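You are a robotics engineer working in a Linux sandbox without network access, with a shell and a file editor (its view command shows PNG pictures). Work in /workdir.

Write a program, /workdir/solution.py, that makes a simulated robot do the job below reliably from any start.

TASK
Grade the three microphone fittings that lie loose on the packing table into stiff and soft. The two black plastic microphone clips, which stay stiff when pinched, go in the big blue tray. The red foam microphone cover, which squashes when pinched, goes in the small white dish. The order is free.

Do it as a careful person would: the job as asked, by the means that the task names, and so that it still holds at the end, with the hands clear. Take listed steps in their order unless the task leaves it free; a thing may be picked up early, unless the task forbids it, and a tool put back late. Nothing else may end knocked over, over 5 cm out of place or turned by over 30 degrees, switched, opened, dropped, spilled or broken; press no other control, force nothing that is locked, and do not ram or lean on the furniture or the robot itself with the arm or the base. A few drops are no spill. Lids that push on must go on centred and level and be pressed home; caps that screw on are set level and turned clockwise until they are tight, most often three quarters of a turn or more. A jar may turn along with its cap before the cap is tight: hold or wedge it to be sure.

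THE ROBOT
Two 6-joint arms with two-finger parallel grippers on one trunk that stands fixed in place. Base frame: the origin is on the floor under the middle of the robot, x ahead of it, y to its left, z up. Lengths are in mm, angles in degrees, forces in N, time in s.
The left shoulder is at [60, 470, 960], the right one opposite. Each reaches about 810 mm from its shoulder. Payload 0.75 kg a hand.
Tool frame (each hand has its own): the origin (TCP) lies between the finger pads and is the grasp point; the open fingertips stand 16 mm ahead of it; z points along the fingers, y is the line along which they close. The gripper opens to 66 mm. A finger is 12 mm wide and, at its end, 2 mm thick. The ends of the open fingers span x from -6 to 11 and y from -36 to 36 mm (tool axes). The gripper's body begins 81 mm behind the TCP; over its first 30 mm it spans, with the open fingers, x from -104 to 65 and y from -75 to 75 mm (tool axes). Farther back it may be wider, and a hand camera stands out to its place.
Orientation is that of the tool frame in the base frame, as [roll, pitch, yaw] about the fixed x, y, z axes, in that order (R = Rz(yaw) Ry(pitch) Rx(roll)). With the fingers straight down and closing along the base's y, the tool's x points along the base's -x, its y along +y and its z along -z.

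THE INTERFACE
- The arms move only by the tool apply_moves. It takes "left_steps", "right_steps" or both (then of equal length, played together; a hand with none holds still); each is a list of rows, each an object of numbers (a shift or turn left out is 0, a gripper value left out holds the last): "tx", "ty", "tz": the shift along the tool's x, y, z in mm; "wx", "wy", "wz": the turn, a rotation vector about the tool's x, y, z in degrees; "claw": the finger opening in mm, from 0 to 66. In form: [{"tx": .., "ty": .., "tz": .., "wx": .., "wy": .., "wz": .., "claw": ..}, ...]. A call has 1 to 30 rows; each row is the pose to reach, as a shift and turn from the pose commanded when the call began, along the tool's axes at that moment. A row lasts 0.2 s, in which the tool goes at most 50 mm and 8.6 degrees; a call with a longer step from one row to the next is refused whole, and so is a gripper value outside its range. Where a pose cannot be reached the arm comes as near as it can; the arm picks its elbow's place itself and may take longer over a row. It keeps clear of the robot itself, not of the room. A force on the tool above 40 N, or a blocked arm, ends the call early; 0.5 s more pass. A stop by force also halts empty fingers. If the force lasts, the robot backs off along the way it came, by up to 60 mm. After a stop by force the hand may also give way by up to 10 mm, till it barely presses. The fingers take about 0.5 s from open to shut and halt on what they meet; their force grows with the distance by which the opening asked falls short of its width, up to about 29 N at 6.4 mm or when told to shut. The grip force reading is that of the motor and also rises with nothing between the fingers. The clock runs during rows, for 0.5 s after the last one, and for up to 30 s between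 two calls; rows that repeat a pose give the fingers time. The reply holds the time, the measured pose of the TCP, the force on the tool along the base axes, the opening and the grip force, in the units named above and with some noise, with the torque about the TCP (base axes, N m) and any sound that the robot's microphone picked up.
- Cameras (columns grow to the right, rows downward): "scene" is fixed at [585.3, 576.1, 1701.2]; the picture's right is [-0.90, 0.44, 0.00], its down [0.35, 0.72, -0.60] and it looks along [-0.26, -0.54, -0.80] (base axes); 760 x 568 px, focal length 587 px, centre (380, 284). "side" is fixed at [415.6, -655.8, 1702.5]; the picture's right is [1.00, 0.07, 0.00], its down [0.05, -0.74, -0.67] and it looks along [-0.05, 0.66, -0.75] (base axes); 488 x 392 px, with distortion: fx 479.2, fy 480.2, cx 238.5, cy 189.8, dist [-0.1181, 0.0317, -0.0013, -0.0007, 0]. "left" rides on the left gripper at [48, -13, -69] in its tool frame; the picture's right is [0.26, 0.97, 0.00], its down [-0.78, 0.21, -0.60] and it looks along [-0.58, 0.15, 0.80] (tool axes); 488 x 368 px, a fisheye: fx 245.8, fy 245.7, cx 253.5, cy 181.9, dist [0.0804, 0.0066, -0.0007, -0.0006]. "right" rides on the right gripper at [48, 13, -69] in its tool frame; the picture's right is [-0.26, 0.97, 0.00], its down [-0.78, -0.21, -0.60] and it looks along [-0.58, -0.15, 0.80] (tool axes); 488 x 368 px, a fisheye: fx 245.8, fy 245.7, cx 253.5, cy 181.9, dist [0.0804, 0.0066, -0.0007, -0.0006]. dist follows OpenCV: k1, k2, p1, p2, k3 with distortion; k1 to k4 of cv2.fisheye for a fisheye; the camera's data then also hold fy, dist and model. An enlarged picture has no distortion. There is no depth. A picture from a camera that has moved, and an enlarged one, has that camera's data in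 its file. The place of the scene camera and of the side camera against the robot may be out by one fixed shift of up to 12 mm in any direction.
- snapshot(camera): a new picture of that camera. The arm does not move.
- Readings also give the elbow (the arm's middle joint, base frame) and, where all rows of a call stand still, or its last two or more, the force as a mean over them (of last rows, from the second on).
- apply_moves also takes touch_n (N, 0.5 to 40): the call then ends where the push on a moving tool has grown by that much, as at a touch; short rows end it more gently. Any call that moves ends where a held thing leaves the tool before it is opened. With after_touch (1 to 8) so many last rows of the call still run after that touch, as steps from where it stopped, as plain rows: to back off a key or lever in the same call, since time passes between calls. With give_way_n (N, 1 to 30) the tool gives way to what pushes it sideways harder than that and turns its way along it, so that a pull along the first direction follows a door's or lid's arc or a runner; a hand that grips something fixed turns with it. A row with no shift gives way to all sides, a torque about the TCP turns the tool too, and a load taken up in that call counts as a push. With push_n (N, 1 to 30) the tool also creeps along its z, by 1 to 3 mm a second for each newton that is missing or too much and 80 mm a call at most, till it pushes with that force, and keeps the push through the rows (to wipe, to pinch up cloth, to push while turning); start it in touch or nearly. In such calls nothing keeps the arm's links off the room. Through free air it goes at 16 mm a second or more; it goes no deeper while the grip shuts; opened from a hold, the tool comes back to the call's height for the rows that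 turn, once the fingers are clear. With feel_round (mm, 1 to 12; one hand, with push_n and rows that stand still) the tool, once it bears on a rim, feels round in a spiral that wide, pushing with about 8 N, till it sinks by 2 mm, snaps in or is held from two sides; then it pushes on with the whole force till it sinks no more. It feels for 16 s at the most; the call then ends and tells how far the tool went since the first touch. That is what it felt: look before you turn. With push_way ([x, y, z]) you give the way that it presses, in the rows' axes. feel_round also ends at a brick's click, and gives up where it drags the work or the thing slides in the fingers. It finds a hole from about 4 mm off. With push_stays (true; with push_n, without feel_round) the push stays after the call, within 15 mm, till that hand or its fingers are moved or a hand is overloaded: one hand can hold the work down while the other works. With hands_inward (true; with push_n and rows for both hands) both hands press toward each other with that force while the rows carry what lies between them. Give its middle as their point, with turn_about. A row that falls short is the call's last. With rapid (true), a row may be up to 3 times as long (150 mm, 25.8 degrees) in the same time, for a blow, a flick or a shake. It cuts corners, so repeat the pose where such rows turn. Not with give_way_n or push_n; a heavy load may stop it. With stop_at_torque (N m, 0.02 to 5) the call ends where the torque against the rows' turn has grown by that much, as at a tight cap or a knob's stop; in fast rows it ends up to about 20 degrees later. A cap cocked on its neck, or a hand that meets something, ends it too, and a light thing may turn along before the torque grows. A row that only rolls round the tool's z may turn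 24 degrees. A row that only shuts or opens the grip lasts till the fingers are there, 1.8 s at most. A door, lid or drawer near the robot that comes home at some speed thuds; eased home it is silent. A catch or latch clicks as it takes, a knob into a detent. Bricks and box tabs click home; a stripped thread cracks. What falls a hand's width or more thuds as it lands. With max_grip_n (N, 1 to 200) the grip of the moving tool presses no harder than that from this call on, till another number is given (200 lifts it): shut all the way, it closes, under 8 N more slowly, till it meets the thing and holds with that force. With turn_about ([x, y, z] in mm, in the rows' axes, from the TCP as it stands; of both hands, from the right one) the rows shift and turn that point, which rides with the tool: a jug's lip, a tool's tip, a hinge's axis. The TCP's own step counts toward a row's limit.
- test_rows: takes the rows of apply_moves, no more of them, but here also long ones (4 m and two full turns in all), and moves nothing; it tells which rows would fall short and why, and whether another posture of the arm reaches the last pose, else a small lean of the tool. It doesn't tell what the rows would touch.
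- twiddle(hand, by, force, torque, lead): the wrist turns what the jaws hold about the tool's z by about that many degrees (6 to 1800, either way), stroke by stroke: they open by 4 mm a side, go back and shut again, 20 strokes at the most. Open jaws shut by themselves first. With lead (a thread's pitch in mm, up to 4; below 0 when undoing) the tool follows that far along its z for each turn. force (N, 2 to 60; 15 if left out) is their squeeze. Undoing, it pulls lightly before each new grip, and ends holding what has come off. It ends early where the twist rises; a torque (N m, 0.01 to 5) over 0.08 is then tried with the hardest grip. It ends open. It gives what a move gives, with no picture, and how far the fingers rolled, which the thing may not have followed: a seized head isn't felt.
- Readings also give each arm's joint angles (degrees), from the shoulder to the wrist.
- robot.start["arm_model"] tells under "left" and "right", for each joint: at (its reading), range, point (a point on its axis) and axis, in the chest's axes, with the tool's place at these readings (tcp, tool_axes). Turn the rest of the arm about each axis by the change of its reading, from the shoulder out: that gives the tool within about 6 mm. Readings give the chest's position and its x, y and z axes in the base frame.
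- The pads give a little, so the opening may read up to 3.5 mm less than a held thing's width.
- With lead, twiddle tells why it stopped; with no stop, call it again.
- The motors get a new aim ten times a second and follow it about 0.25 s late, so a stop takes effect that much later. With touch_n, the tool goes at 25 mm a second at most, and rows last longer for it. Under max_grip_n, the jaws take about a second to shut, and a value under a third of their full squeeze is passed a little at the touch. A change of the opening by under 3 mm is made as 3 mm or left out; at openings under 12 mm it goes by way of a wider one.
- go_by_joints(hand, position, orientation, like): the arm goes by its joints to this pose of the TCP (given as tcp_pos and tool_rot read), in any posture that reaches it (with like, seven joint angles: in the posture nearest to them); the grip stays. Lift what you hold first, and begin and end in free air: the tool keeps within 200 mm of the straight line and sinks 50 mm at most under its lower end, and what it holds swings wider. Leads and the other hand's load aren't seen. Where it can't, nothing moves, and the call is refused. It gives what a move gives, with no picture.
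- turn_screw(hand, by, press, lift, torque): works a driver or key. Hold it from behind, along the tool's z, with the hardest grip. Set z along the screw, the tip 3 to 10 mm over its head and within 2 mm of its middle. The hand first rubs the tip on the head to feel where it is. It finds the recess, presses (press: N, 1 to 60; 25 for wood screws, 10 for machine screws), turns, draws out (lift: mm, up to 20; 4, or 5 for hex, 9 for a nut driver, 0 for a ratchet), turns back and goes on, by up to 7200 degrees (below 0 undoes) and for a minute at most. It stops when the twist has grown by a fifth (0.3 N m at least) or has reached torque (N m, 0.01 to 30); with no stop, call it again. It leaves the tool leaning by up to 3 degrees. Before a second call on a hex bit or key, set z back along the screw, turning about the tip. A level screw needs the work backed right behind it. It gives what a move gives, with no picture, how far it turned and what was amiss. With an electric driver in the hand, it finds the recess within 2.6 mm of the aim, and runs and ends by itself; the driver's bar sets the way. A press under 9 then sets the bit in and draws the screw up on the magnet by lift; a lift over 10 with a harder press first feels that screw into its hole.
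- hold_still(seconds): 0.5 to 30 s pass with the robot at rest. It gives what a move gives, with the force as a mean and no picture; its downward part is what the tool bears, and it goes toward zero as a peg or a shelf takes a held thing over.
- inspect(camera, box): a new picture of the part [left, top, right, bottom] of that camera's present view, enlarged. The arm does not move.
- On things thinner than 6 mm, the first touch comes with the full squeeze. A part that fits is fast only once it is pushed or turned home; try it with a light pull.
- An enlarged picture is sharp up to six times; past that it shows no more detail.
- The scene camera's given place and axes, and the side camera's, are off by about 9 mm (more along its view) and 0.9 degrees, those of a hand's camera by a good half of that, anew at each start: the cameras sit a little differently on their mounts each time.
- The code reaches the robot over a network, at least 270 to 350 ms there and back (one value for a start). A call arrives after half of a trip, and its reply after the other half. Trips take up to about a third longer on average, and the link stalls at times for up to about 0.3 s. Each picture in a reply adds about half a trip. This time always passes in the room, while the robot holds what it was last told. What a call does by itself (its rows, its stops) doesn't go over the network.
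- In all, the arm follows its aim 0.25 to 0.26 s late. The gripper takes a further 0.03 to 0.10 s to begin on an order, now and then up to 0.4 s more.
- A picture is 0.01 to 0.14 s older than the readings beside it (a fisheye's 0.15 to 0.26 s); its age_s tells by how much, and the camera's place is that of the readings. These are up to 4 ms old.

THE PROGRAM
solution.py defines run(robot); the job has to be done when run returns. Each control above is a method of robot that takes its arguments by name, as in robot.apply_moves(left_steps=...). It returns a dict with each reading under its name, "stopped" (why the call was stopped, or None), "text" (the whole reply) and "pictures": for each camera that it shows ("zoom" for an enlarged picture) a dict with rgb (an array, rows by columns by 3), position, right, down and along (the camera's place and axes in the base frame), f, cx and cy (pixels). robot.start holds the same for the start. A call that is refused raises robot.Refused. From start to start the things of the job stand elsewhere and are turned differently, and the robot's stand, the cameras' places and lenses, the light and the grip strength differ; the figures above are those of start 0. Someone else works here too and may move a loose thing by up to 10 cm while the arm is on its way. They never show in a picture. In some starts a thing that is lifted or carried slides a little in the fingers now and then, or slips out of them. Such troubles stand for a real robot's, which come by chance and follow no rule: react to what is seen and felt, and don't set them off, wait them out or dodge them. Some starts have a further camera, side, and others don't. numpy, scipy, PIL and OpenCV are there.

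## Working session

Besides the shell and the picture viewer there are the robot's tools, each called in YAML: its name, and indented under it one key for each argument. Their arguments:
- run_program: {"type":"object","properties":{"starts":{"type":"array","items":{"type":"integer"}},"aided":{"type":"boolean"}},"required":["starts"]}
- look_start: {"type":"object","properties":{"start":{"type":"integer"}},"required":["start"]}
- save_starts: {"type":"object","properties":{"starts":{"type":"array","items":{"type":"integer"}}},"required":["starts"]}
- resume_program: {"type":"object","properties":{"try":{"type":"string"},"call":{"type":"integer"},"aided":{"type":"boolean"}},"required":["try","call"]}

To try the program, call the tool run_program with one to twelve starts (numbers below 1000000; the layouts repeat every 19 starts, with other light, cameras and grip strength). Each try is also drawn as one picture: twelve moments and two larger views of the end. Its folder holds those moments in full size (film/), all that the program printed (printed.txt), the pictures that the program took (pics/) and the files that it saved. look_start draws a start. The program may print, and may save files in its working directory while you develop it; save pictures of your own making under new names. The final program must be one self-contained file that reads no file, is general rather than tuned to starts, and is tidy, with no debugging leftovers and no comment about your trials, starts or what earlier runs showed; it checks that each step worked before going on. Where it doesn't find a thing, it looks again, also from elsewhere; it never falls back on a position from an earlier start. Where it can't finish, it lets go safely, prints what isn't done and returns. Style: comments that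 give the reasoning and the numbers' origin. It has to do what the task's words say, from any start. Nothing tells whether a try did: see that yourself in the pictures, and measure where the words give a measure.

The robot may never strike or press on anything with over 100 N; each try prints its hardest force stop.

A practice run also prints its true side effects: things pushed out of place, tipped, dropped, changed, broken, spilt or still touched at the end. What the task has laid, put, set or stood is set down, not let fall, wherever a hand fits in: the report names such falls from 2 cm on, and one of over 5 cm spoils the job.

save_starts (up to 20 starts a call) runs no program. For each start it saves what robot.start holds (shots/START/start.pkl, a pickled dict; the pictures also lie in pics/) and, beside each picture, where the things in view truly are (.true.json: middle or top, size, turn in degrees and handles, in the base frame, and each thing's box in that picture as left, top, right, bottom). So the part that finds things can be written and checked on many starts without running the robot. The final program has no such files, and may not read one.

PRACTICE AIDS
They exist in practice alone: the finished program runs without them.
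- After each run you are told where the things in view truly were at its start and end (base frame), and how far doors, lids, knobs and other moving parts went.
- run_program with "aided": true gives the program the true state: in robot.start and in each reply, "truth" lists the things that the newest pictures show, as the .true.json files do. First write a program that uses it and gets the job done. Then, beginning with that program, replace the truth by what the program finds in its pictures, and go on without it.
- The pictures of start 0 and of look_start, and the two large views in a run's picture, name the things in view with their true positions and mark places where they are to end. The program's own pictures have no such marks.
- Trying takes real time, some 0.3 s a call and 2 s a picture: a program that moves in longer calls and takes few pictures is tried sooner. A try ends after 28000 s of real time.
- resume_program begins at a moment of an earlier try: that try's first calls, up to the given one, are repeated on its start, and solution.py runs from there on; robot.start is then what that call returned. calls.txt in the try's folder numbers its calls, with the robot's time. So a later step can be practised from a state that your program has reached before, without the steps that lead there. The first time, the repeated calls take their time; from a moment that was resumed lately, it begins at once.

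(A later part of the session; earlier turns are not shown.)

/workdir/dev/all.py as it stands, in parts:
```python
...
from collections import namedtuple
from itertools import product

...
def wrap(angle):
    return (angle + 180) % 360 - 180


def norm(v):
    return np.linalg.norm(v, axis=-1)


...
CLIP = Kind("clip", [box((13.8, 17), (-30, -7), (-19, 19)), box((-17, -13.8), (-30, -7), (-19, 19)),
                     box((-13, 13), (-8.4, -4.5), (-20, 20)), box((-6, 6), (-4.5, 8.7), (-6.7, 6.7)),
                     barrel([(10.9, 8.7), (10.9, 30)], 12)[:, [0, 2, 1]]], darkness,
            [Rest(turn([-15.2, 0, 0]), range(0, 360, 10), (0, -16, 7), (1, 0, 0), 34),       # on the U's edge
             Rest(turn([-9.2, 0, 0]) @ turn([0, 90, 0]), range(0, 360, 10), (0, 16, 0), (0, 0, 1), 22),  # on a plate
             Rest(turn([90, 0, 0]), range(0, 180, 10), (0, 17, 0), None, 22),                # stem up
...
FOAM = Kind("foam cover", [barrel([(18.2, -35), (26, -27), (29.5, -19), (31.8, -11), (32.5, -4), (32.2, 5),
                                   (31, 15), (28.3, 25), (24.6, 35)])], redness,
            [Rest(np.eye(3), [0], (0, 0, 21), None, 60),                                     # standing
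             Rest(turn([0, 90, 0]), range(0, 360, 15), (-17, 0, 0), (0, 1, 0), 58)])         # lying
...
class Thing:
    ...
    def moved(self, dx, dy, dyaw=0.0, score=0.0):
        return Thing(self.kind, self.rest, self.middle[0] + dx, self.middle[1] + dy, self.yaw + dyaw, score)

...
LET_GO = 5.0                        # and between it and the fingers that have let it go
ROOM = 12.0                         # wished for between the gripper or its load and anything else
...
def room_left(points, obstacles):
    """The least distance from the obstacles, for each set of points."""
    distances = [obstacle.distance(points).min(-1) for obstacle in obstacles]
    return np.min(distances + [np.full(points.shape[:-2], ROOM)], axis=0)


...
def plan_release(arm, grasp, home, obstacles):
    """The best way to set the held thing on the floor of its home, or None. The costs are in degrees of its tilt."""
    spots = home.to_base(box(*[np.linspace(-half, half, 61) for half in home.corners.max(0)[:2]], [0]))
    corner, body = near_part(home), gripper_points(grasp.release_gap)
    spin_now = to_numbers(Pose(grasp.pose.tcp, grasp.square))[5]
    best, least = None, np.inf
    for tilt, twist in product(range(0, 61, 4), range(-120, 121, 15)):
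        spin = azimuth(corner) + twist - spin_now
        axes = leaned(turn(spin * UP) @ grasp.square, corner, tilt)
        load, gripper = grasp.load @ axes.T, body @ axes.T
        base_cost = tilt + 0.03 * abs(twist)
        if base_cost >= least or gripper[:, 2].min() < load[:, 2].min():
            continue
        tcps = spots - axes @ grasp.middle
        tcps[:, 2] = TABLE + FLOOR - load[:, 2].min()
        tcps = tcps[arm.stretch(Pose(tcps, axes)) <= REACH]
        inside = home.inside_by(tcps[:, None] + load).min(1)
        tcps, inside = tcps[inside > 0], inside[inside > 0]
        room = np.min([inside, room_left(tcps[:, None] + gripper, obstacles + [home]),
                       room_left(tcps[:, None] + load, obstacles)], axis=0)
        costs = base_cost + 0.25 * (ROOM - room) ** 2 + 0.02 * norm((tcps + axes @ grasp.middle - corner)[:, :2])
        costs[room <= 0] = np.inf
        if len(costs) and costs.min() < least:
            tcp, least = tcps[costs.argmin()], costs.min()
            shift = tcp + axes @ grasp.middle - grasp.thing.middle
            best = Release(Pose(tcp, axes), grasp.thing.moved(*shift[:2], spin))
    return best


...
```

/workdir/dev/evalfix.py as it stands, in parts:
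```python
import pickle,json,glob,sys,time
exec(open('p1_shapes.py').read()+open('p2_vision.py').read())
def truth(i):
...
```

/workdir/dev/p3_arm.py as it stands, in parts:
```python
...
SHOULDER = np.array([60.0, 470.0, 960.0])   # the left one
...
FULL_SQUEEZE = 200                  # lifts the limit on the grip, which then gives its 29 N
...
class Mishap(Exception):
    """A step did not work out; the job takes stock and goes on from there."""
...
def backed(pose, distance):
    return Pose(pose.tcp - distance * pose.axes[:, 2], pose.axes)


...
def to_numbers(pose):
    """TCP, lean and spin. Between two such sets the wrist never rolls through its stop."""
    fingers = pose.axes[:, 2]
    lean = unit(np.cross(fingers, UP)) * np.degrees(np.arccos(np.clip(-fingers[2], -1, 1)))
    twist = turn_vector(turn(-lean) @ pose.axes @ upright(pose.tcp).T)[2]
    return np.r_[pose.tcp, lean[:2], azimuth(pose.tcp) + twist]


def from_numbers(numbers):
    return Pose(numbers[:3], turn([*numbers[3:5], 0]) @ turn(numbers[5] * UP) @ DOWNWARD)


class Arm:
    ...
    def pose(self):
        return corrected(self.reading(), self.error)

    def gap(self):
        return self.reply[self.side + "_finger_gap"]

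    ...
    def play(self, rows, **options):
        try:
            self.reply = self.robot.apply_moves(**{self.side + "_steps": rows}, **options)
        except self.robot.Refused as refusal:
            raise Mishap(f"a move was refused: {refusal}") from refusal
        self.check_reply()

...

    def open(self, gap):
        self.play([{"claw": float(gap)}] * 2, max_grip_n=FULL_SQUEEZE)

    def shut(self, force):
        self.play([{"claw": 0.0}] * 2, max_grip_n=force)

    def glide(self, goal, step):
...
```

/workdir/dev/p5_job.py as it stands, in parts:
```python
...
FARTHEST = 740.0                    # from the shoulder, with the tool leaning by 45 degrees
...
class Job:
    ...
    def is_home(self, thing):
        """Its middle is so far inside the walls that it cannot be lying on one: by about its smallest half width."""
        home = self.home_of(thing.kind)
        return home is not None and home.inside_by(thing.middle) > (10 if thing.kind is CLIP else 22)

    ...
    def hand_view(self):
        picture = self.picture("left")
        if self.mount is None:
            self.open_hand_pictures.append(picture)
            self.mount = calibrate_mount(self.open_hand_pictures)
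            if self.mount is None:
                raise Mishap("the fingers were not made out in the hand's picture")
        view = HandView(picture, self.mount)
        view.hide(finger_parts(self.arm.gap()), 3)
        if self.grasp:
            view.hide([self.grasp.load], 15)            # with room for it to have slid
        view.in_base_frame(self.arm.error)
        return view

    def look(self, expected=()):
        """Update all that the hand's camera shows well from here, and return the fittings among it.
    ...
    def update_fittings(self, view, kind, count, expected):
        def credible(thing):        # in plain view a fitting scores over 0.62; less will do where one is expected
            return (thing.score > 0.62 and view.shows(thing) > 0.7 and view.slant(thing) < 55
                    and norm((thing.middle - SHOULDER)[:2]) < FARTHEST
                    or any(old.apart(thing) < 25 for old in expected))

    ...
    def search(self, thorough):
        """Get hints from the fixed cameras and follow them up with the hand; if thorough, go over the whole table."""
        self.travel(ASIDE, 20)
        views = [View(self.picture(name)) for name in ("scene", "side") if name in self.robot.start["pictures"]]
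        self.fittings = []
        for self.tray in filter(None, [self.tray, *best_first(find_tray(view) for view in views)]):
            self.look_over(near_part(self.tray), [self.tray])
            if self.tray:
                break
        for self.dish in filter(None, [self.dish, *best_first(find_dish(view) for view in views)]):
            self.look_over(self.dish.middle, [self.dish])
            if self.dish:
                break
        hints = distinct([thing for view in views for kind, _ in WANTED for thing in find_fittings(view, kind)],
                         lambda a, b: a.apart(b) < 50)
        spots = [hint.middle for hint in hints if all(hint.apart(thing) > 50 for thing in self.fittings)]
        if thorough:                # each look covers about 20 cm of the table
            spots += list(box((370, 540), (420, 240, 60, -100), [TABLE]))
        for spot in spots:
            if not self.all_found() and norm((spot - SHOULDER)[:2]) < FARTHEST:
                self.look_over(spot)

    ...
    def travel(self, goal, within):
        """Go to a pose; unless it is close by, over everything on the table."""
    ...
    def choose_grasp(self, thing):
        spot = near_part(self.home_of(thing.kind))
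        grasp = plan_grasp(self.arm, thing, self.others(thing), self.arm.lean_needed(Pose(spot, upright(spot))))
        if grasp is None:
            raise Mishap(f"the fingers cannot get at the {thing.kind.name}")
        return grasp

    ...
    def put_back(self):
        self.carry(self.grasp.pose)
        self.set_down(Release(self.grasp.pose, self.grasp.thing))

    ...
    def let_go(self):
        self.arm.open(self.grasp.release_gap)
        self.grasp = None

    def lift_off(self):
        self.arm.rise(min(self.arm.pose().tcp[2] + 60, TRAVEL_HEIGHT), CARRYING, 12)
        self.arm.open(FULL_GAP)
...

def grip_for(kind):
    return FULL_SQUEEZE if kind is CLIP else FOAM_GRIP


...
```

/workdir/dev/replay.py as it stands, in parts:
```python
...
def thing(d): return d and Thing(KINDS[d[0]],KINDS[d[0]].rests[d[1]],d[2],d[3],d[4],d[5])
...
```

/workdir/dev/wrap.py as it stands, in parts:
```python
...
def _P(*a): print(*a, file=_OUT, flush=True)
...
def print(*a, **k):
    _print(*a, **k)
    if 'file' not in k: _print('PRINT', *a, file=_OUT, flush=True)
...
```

```bash
cd /workdir/dev; python3 - <<'EOF'
s=open('p3_arm.py').read()
s=s.replace('''    def open(self, gap):
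        self.play([{"claw": float(gap)}] * 2, max_grip_n=FULL_SQUEEZE)

    def shut(self, force):
        self.play([{"claw": 0.0}] * 2, max_grip_n=force)
''','''    def open(self, gap, force=FULL_SQUEEZE):
        for _ in range(3):
            with suppress(ForceStop):       # the arm stands still, so that was friction; but it halts the fingers
                self.play([{"claw": float(gap)}] * 2, max_grip_n=force)
                return

    def shut(self, force):
        self.open(0, force)
''')
open('p3_arm.py','w').write(s)
s=open('p1_shapes.py').read()
s=s.replace("from itertools import product","from contextlib import suppress\nfrom itertools import product")
open('p1_shapes.py','w').write(s)

s=open('p4_plan.py').read()
old=s[s.index("        room = np.min([inside"):s.index("        if len(costs) and")]
s=s.replace(old,'''        by_walls = np.minimum(inside, room_left(tcps[:, None] + gripper, [home]))
        by_others = room_left(tcps[:, None] + np.vstack([gripper, load]), obstacles)    # a nudge matters less here
        costs = (base_cost + 0.4 * (ROOM - by_walls) ** 2 + 0.15 * (ROOM - by_others) ** 2
                 + 0.02 * norm((tcps + axes @ grasp.middle - corner)[:, :2]))
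        costs[np.minimum(by_walls, by_others) <= 0] = np.inf
''')
open('p4_plan.py','w').write(s)

s=open('p5_job.py').read()
s=s.replace('''                    and norm((thing.middle - SHOULDER)[:2]) < FARTHEST
''','''                    and (within_reach(thing.middle) or self.is_home(thing))
''')
s=s.replace("norm((spot - SHOULDER)[:2]) < FARTHEST:","within_reach(spot):")
s=s.replace('''def grip_for(kind):''','''def within_reach(point):
    return norm((point - SHOULDER)[:2]) < FARTHEST


def grip_for(kind):''')
s=s.replace('''        try:
            if self.grasp:
                self.put_back()
        except Mishap:
            pass
''','''        if self.grasp:
            with suppress(Mishap):
                self.put_back()
''')
s=s.replace('''        self.arm.open(self.grasp.release_gap)
        self.grasp = None
''','''        self.arm.open(self.grasp.release_gap)
        if self.arm.gap() < self.grasp.release_gap - LET_GO:
            raise Mishap("the fingers did not open")
        self.grasp = None
''')
open('p5_job.py','w').write(s)
EOF
cat > inject.py <<'EOF'


# ======== fault injection for testing the recovery (not part of the final program)
_I = dict(rng=None, todo=None)
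_init = Job.__init__
def _i(self, robot):
    _init(self, robot)
    _I['rng'] = np.random.default_rng(int(abs(robot.start['pictures']['scene']['position'][0]) * 10))
    _I['todo'] = list(SCEN)
Job.__init__ = _i
def _take(name):
    if name in _I['todo']:
        _I['todo'].remove(name); print('INJECT', name); return True
def _off(lo=50, hi=100):
    a = _I['rng'].uniform(0, 6.28); return _I['rng'].uniform(lo, hi) * np.array([np.cos(a), np.sin(a)])
_carry = Job.carry
def _c(self, goal):
    if _take('drop ' + self.grasp.thing.kind.name[:4]):
        a, b = to_numbers(self.arm.pose()), to_numbers(goal)
        _carry(self, from_numbers(a + (b - a) * _I['rng'].uniform(0.0, 0.7)))
        self.arm.open(66); self.arm.shut(grip_for(self.grasp.thing.kind)); _P('   empty gap', self.arm.gap())
        raise Mishap('it fell')
    _carry(self, goal)
Job.carry = _c
_approach = Job.approach
def _a(self, thing):
    if _take('move ' + thing.kind.name[:4]):
        self.fittings.remove(thing); thing = thing.moved(*_off(), 40); self.fittings.append(thing)
    g = _approach(self, thing)
    if _take('late ' + thing.kind.name[:4]):
        self.fittings.remove(g.thing); t = g.thing.moved(*_off(70, 100)); self.fittings.append(t)
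        g = self.choose_grasp(t); self.travel(backed(g.pose, 40), 10)
    return g
Job.approach = _a
_place = Job.place
def _pl(self):
    if self.grasp.thing.kind is FOAM and _take('move dish'): self.dish = self.dish.moved(*_off(30, 100))
    if self.grasp.thing.kind is CLIP and _take('move tray'): self.tray = self.tray.moved(*_off(30, 100))
    _place(self)
Job.place = _pl
EOF
cat > build.sh <<'EOF'
#!/bin/bash
cd /workdir/dev; cat p1_shapes.py p2_vision.py p3_arm.py p4_plan.py p5_job.py > all.py
if [ "$1" = final ]; then cp all.py ../solution.py; else cat all.py wrap.py > ../solution.py; fi
if [ "$1" = inject ]; then echo "SCEN = $2" >> ../solution.py; cat inject.py >> ../solution.py; fi
python3 -m py_compile ../solution.py && rm -rf ../__pycache__; wc -l all.py
EOF
./build.sh inject "['drop foam','drop clip','drop clip']"; python3 evalplan.py 2>&1 | cut -c1-130 | sed -n '5p;8p;10p;12p;17p'
```

```text
1199 all.py
 4 G l24 r  0 tw  47 rm12 > (492, -72) l36 t12 tw-21 rm10 | G l32 r -3 tw -70 rm12 > (424, -81) l32 t 0 tw -0 rm12 | G l 0 r  0 tw
 7 G l32 r  0 tw  65 rm12 > (539, -71) l48 t16 tw-21 rm10 | G l36 r 18 tw  82 rm12 > (470, -74) l32 t 0 tw-15 rm10 | G l 0 r  0 tw
 9 G l12 r  0 tw 119 rm12 > (444,-115) l36 t24 tw  0 rm12 | G l34 r 12 tw  80 rm12 > (411, -74) l32 t 0 tw-45 rm12 | G l 0 r  0 tw
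11 G l32 r  0 tw  63 rm12 > (521,-112) l52 t20 tw 15 rm11 | G l44 r  0 tw -47 rm12 > (477, -89) l44 t 0 tw-30 rm 9 | G l 0 r  0 tw
16 G l21 r  6 tw  75 rm10 > (479, -31) l28 t12 tw-122 rm12 | G l12 r  0 tw  22 rm12 > (414,  -8) l12 t 0 tw-31 rm10 | G l 0 r  0 t
```

run_program:
  starts: [40,43,47,52]
  aided: true

```text
start 40: the program ran to its end; ended at 272 s after 134 calls; force stops 0; side effects: none; picture: runs/011_start40/film.png
truly, at the start (base frame, mm): microphone clip middle [363.0, 122.0, 878.0], turned 163.0 degrees; outgoing mail tray top [470.0, -110.0, 863.0], turned 90.0 degrees; microphone clip middle [515.0, 178.0, 878.0], turned 119.0 degrees; foam windscreen middle [420.0, 220.0, 895.0]; pick dish top [420.0, 360.0, 863.0], turned 90.0 degrees; outgoing mail tray middle [470.0, -110.0, 885.0], turned 90.0 degrees; pick dish middle [420.0, 360.0, 867.0], turned 90.0 degrees; rubber stamp middle [415.0, -330.0, 896.0], turned -90.0 degrees; postal scale power key middle [657.0, 240.0, 893.0], slid to -0.0 (shut 0.0, open 3.0); postal scale tare key middle [657.0, 80.0, 893.0], slid to -0.0 (shut 0.0, open 3.0); rubber stamp middle [415.0, -430.0, 896.0], turned -90.0 degrees
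truly, at the end (base frame, mm): microphone clip middle [433.0, -31.0, 881.0], turned 21.0 degrees; outgoing mail tray top [470.0, -110.0, 863.0], turned 90.0 degrees; microphone clip middle [411.0, -74.0, 881.0], turned 36.0 degrees; foam windscreen middle [419.0, 366.0, 895.0]; pick dish top [420.0, 360.0, 863.0], turned 90.0 degrees; rubber stamp middle [415.0, -430.0, 896.0], turned -90.0 degrees; rubber stamp middle [415.0, -330.0, 896.0], turned -90.0 degrees; print transfer middle [385.0, 700.0, 860.0], its own corners [[335.0, 765.0, 860.0], [335.0, 635.0, 860.0], [435.0, 635.0, 860.0], [435.0, 765.0, 860.0]], 100% lying open; pick dish middle [420.0, 360.0, 867.0], turned 90.0 degrees; sealer timer knob middle [556.0, 628.0, 885.0], turned to 0.0 degrees (shut 0.0, open 270.0); ink pad middle [585.0, -360.0, 868.0], turned -90.0 degrees; sealer arm middle [714.0, 610.0, 992.0], turned to -0.0 degrees (shut 0.0, open 22.0)
truly, parts that move: postal scale power key slides from 0 (shut) to 3 (open) mm: -0 at the start, -0 to -0 on the way, -0 at the end; postal scale tare key slides from 0 (shut) to 3 (open) mm: -0 at the start, -0 to -0 on the way, -0 at the end; sealer timer knob turns from 0 (shut) to 270 (open) degrees: 0 at the start, 0 to 0 on the way, 0 at the end; sealer arm turns from 0 (shut) to 22 (open) degrees: -0 at the start, -0 to -0 on the way, -0 at the end; postage print key slides from 0 (shut) to 3 (open) mm: -0 at the start, -0 to -0 on the way, -0 at the end; scale pan slides from 0 (shut) to 10 (open) mm: 0.6 at the start, 0.6 to 0.6 on the way, 0.6 at the end
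The foam cover, 60 mm wide, pinches to 8 mm: soft.
INJECT drop foam
Trying again, as it fell.
The foam cover, 58 mm wide, pinches to 22 mm: soft.
The clip, 34 mm wide, pinches to 33 mm: stiff.
INJECT drop clip
Trying again, as it fell.
The clip, 34 mm wide, pinches to 33 mm: stiff.
INJECT drop clip
Trying again, as it fell.
The clip, 34 mm wide, pinches to 33 mm: stiff.
The clip, 34 mm wide, pinches to 33 mm: stiff.
Done: 1 of 1 foam cover(s) in the white dish.
Done: 2 of 2 clip(s) in the blue tray.

start 43: the program ran to its end; ended at 300 s after 143 calls; force stops 2, the hardest at 40 N; side effects: none; picture: runs/011_start43/film.png
truly, at the start (base frame, mm): microphone clip middle [465.0, 65.0, 878.0], turned 80.0 degrees; outgoing mail tray top [470.0, -160.0, 863.0], turned 90.0 degrees; microphone clip middle [547.0, 111.0, 878.0], turned 113.0 degrees; foam windscreen middle [420.0, 170.0, 895.0]; pick dish top [420.0, 310.0, 863.0], turned 90.0 degrees; pick dish middle [420.0, 310.0, 867.0], turned 90.0 degrees; outgoing mail tray middle [470.0, -160.0, 885.0], turned 90.0 degrees; rubber stamp middle [415.0, -380.0, 896.0], turned -90.0 degrees; postal scale power key middle [657.0, 190.0, 893.0], slid to -0.0 (shut 0.0, open 3.0); postal scale tare key middle [657.0, 30.0, 893.0], slid to -0.0 (shut 0.0, open 3.0)
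truly, at the end (base frame, mm): microphone clip middle [478.0, -80.0, 881.0], turned 37.0 degrees; outgoing mail tray top [470.0, -160.0, 863.0], turned 90.0 degrees; microphone clip middle [416.0, -124.0, 879.0], turned 78.0 degrees; foam windscreen middle [423.0, 311.0, 896.0]; pick dish top [420.0, 310.0, 863.0], turned 90.0 degrees; rubber stamp middle [415.0, -480.0, 896.0], turned -90.0 degrees; rubber stamp middle [415.0, -380.0, 896.0], turned -90.0 degrees; print transfer middle [385.0, 650.0, 860.0], its own corners [[335.0, 715.0, 860.0], [335.0, 585.0, 860.0], [435.0, 585.0, 860.0], [435.0, 715.0, 860.0]], 100% lying open; sealer timer knob middle [556.0, 578.0, 885.0], turned to 0.0 degrees (shut 0.0, open 270.0); pick dish middle [420.0, 310.0, 867.0], turned 90.0 degrees; ink pad middle [585.0, -410.0, 868.0], turned -90.0 degrees; outgoing mail tray middle [470.0, -160.0, 885.0], turned 90.0 degrees; sealer arm middle [714.0, 560.0, 992.0], turned to -0.0 degrees (shut 0.0, open 22.0)
truly, parts that move: postal scale power key slides from 0 (shut) to 3 (open) mm: -0 at the start, -0 to -0 on the way, -0 at the end; postal scale tare key slides from 0 (shut) to 3 (open) mm: -0 at the start, -0 to -0 on the way, -0 at the end; sealer timer knob turns from 0 (shut) to 270 (open) degrees: 0 at the start, 0 to 0 on the way, 0 at the end; sealer arm turns from 0 (shut) to 22 (open) degrees: -0 at the start, -0 to -0 on the way, -0 at the end; postage print key slides from 0 (shut) to 3 (open) mm: -0 at the start, -0 to -0 on the way, -0 at the end; scale pan slides from 0 (shut) to 10 (open) mm: 0.6 at the start, 0.6 to 0.6 on the way, 0.6 at the end
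The foam cover, 60 mm wide, pinches to 6 mm: soft.
INJECT drop foam
Trying again, as it fell.
The foam cover, 60 mm wide, pinches to 25 mm: soft.
The clip, 34 mm wide, pinches to 33 mm: stiff.
INJECT drop clip
Trying again, as it fell.
The clip, 34 mm wide, pinches to 33 mm: stiff.
INJECT drop clip
Trying again, as it fell.
The clip, 34 mm wide, pinches to 33 mm: stiff.
The clip, 22 mm wide, pinches to 21 mm: stiff.
Done: 1 of 1 foam cover(s) in the white dish.
Done: 2 of 2 clip(s) in the blue tray.

start 47: the program ran to its end; ended at 312 s after 165 calls; force stops 0; side effects: none; picture: runs/011_start47/film.png
truly, at the start (base frame, mm): microphone clip middle [315.0, -12.0, 878.0], turned -34.0 degrees; outgoing mail tray top [470.0, -160.0, 863.0], turned 90.0 degrees; microphone clip middle [567.0, 96.0, 878.0], turned -44.0 degrees; foam windscreen middle [420.0, 170.0, 895.0]; pick dish top [420.0, 310.0, 863.0], turned 90.0 degrees; pick dish middle [420.0, 310.0, 867.0], turned 90.0 degrees; outgoing mail tray middle [470.0, -160.0, 885.0], turned 90.0 degrees; postal scale power key middle [657.0, 190.0, 893.0], slid to -0.0 (shut 0.0, open 3.0); rubber stamp middle [415.0, -380.0, 896.0], turned -90.0 degrees; postal scale tare key middle [657.0, 30.0, 893.0], slid to -0.0 (shut 0.0, open 3.0); sealer timer knob middle [556.0, 578.0, 885.0], turned to 0.0 degrees (shut 0.0, open 270.0)
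truly, at the end (base frame, mm): microphone clip middle [462.0, -162.0, 879.0], turned 109.0 degrees; outgoing mail tray top [470.0, -161.0, 863.0], turned 90.0 degrees; microphone clip middle [581.0, -10.0, 876.0], turned -2.0 degrees; foam windscreen middle [420.0, 313.0, 898.0]; pick dish top [420.0, 310.0, 863.0], turned 90.0 degrees; rubber stamp middle [415.0, -480.0, 896.0], turned -90.0 degrees; rubber stamp middle [415.0, -380.0, 896.0], turned -90.0 degrees; print transfer middle [385.0, 650.0, 860.0], its own corners [[335.0, 715.0, 860.0], [335.0, 585.0, 860.0], [435.0, 585.0, 860.0], [435.0, 715.0, 860.0]], 100% lying open; sealer timer knob middle [556.0, 578.0, 885.0], turned to 0.0 degrees (shut 0.0, open 270.0); pick dish middle [420.0, 310.0, 867.0], turned 90.0 degrees; ink pad middle [585.0, -410.0, 868.0], turned -90.0 degrees; outgoing mail tray middle [470.0, -161.0, 885.0], turned 90.0 degrees; sealer arm middle [714.0, 560.0, 992.0], turned to -0.0 degrees (shut 0.0, open 22.0)
truly, parts that move: postal scale power key slides from 0 (shut) to 3 (open) mm: -0 at the start, -0 to -0 on the way, -0 at the end; postal scale tare key slides from 0 (shut) to 3 (open) mm: -0 at the start, -0 to -0 on the way, -0 at the end; sealer timer knob turns from 0 (shut) to 270 (open) degrees: 0 at the start, 0 to 0 on the way, 0 at the end; sealer arm turns from 0 (shut) to 22 (open) degrees: -0 at the start, -0 to -0 on the way, -0 at the end; postage print key slides from 0 (shut) to 3 (open) mm: -0 at the start, -0 to -0 on the way, -0 at the end; scale pan slides from 0 (shut) to 10 (open) mm: 0.6 at the start, 0.6 to 0.6 on the way, 0.6 at the end
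The foam cover, 60 mm wide, pinches to 6 mm: soft.
INJECT drop foam
Trying again, as it fell.
The foam cover, 60 mm wide, pinches to 6 mm: soft.
The clip, 34 mm wide, pinches to 33 mm: stiff.
INJECT drop clip
Trying again, as it fell.
The clip, 34 mm wide, pinches to 33 mm: stiff.
INJECT drop clip
Trying again, as it fell.
Trying again, as the pinch on the clip ended at 39 mm.
Trying again, as the fingers cannot get at the clip.
Trying again, as the fingers cannot get at the clip.
Trying again, as the fingers cannot get at the clip.
Trying again, as the fingers cannot get at the clip.
Trying again, as the fingers cannot get at the clip.
Trying again, as the fingers cannot get at the clip.
Trying again, as the fingers cannot get at the clip.
Trying again, as the fingers cannot get at the clip.
Trying again, as the fingers cannot get at the clip.
Trying again, as the fingers cannot get at the clip.
Trying again, as the fingers cannot get at the clip.
Trying again, as the fingers cannot get at the clip.
Trying again, as the fingers cannot get at the clip.
Trying again, as the fingers cannot get at the clip.
Trying again, as the fingers cannot get at the clip.
Trying again, as the fingers cannot get at the clip.
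Trying again, as the fingers cannot get at the clip.
Trying again, as the fingers cannot get at the clip.
Done: 1 of 1 foam cover(s) in the white dish.
Not done: 1 of 2 clip(s) in the blue tray.

start 52: the program ran to its end; ended at 280 s after 130 calls; force stops 0; side effects: none; picture: runs/011_start52/film.png
truly, at the start (base frame, mm): microphone clip middle [312.0, 139.0, 878.0], turned -62.0 degrees; outgoing mail tray top [470.0, -110.0, 863.0], turned 90.0 degrees; microphone clip middle [483.0, 233.0, 878.0], turned 171.0 degrees; foam windscreen middle [420.0, 220.0, 895.0]; pick dish top [420.0, 360.0, 863.0], turned 90.0 degrees; outgoing mail tray middle [470.0, -110.0, 885.0], turned 90.0 degrees; pick dish middle [420.0, 360.0, 867.0], turned 90.0 degrees; rubber stamp middle [415.0, -330.0, 896.0], turned -90.0 degrees; postal scale power key middle [657.0, 240.0, 893.0], slid to -0.0 (shut 0.0, open 3.0); postal scale tare key middle [657.0, 80.0, 893.0], slid to -0.0 (shut 0.0, open 3.0)
truly, at the end (base frame, mm): microphone clip middle [485.0, -19.0, 893.0], turned -124.0 degrees; outgoing mail tray top [470.0, -110.0, 863.0], turned 90.0 degrees; microphone clip middle [427.0, -35.0, 881.0], turned -142.0 degrees; foam windscreen middle [417.0, 361.0, 898.0]; pick dish top [420.0, 360.0, 863.0], turned 90.0 degrees; rubber stamp middle [415.0, -430.0, 896.0], turned -90.0 degrees; rubber stamp middle [415.0, -330.0, 896.0], turned -90.0 degrees; pick dish middle [420.0, 360.0, 867.0], turned 90.0 degrees; print transfer middle [385.0, 700.0, 860.0], its own corners [[335.0, 765.0, 860.0], [335.0, 635.0, 860.0], [435.0, 635.0, 860.0], [435.0, 765.0, 860.0]], 100% lying open; sealer timer knob middle [556.0, 628.0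, 885.0], turned to 0.0 degrees (shut 0.0, open 270.0); ink pad middle [585.0, -360.0, 868.0], turned -90.0 degrees; sealer arm middle [714.0, 610.0, 992.0], turned to -0.0 degrees (shut 0.0, open 22.0)
truly, parts that move: postal scale power key slides from 0 (shut) to 3 (open) mm: -0 at the start, -0 to -0 on the way, -0 at the end; postal scale tare key slides from 0 (shut) to 3 (open) mm: -0 at the start, -0 to -0 on the way, -0 at the end; sealer timer knob turns from 0 (shut) to 270 (open) degrees: 0 at the start, 0 to 0 on the way, 0 at the end; sealer arm turns from 0 (shut) to 22 (open) degrees: -0 at the start, -0 to -0 on the way, -0 at the end; postage print key slides from 0 (shut) to 3 (open) mm: -0 at the start, -0 to -0 on the way, -0 at the end; scale pan slides from 0 (shut) to 10 (open) mm: 0.6 at the start, 0.6 to 0.6 on the way, 0.6 at the end
The foam cover, 60 mm wide, pinches to 8 mm: soft.
INJECT drop foam
Trying again, as it fell.
The foam cover, 60 mm wide, pinches to 8 mm: soft.
The clip, 34 mm wide, pinches to 33 mm: stiff.
INJECT drop clip
Trying again, as it fell.
The clip, 34 mm wide, pinches to 33 mm: stiff.
INJECT drop clip
Trying again, as it fell.
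The clip, 22 mm wide, pinches to 20 mm: stiff.
The clip, 34 mm wide, pinches to 33 mm: stiff.
Done: 1 of 1 foam cover(s) in the white dish.
Done: 2 of 2 clip(s) in the blue tray.
```

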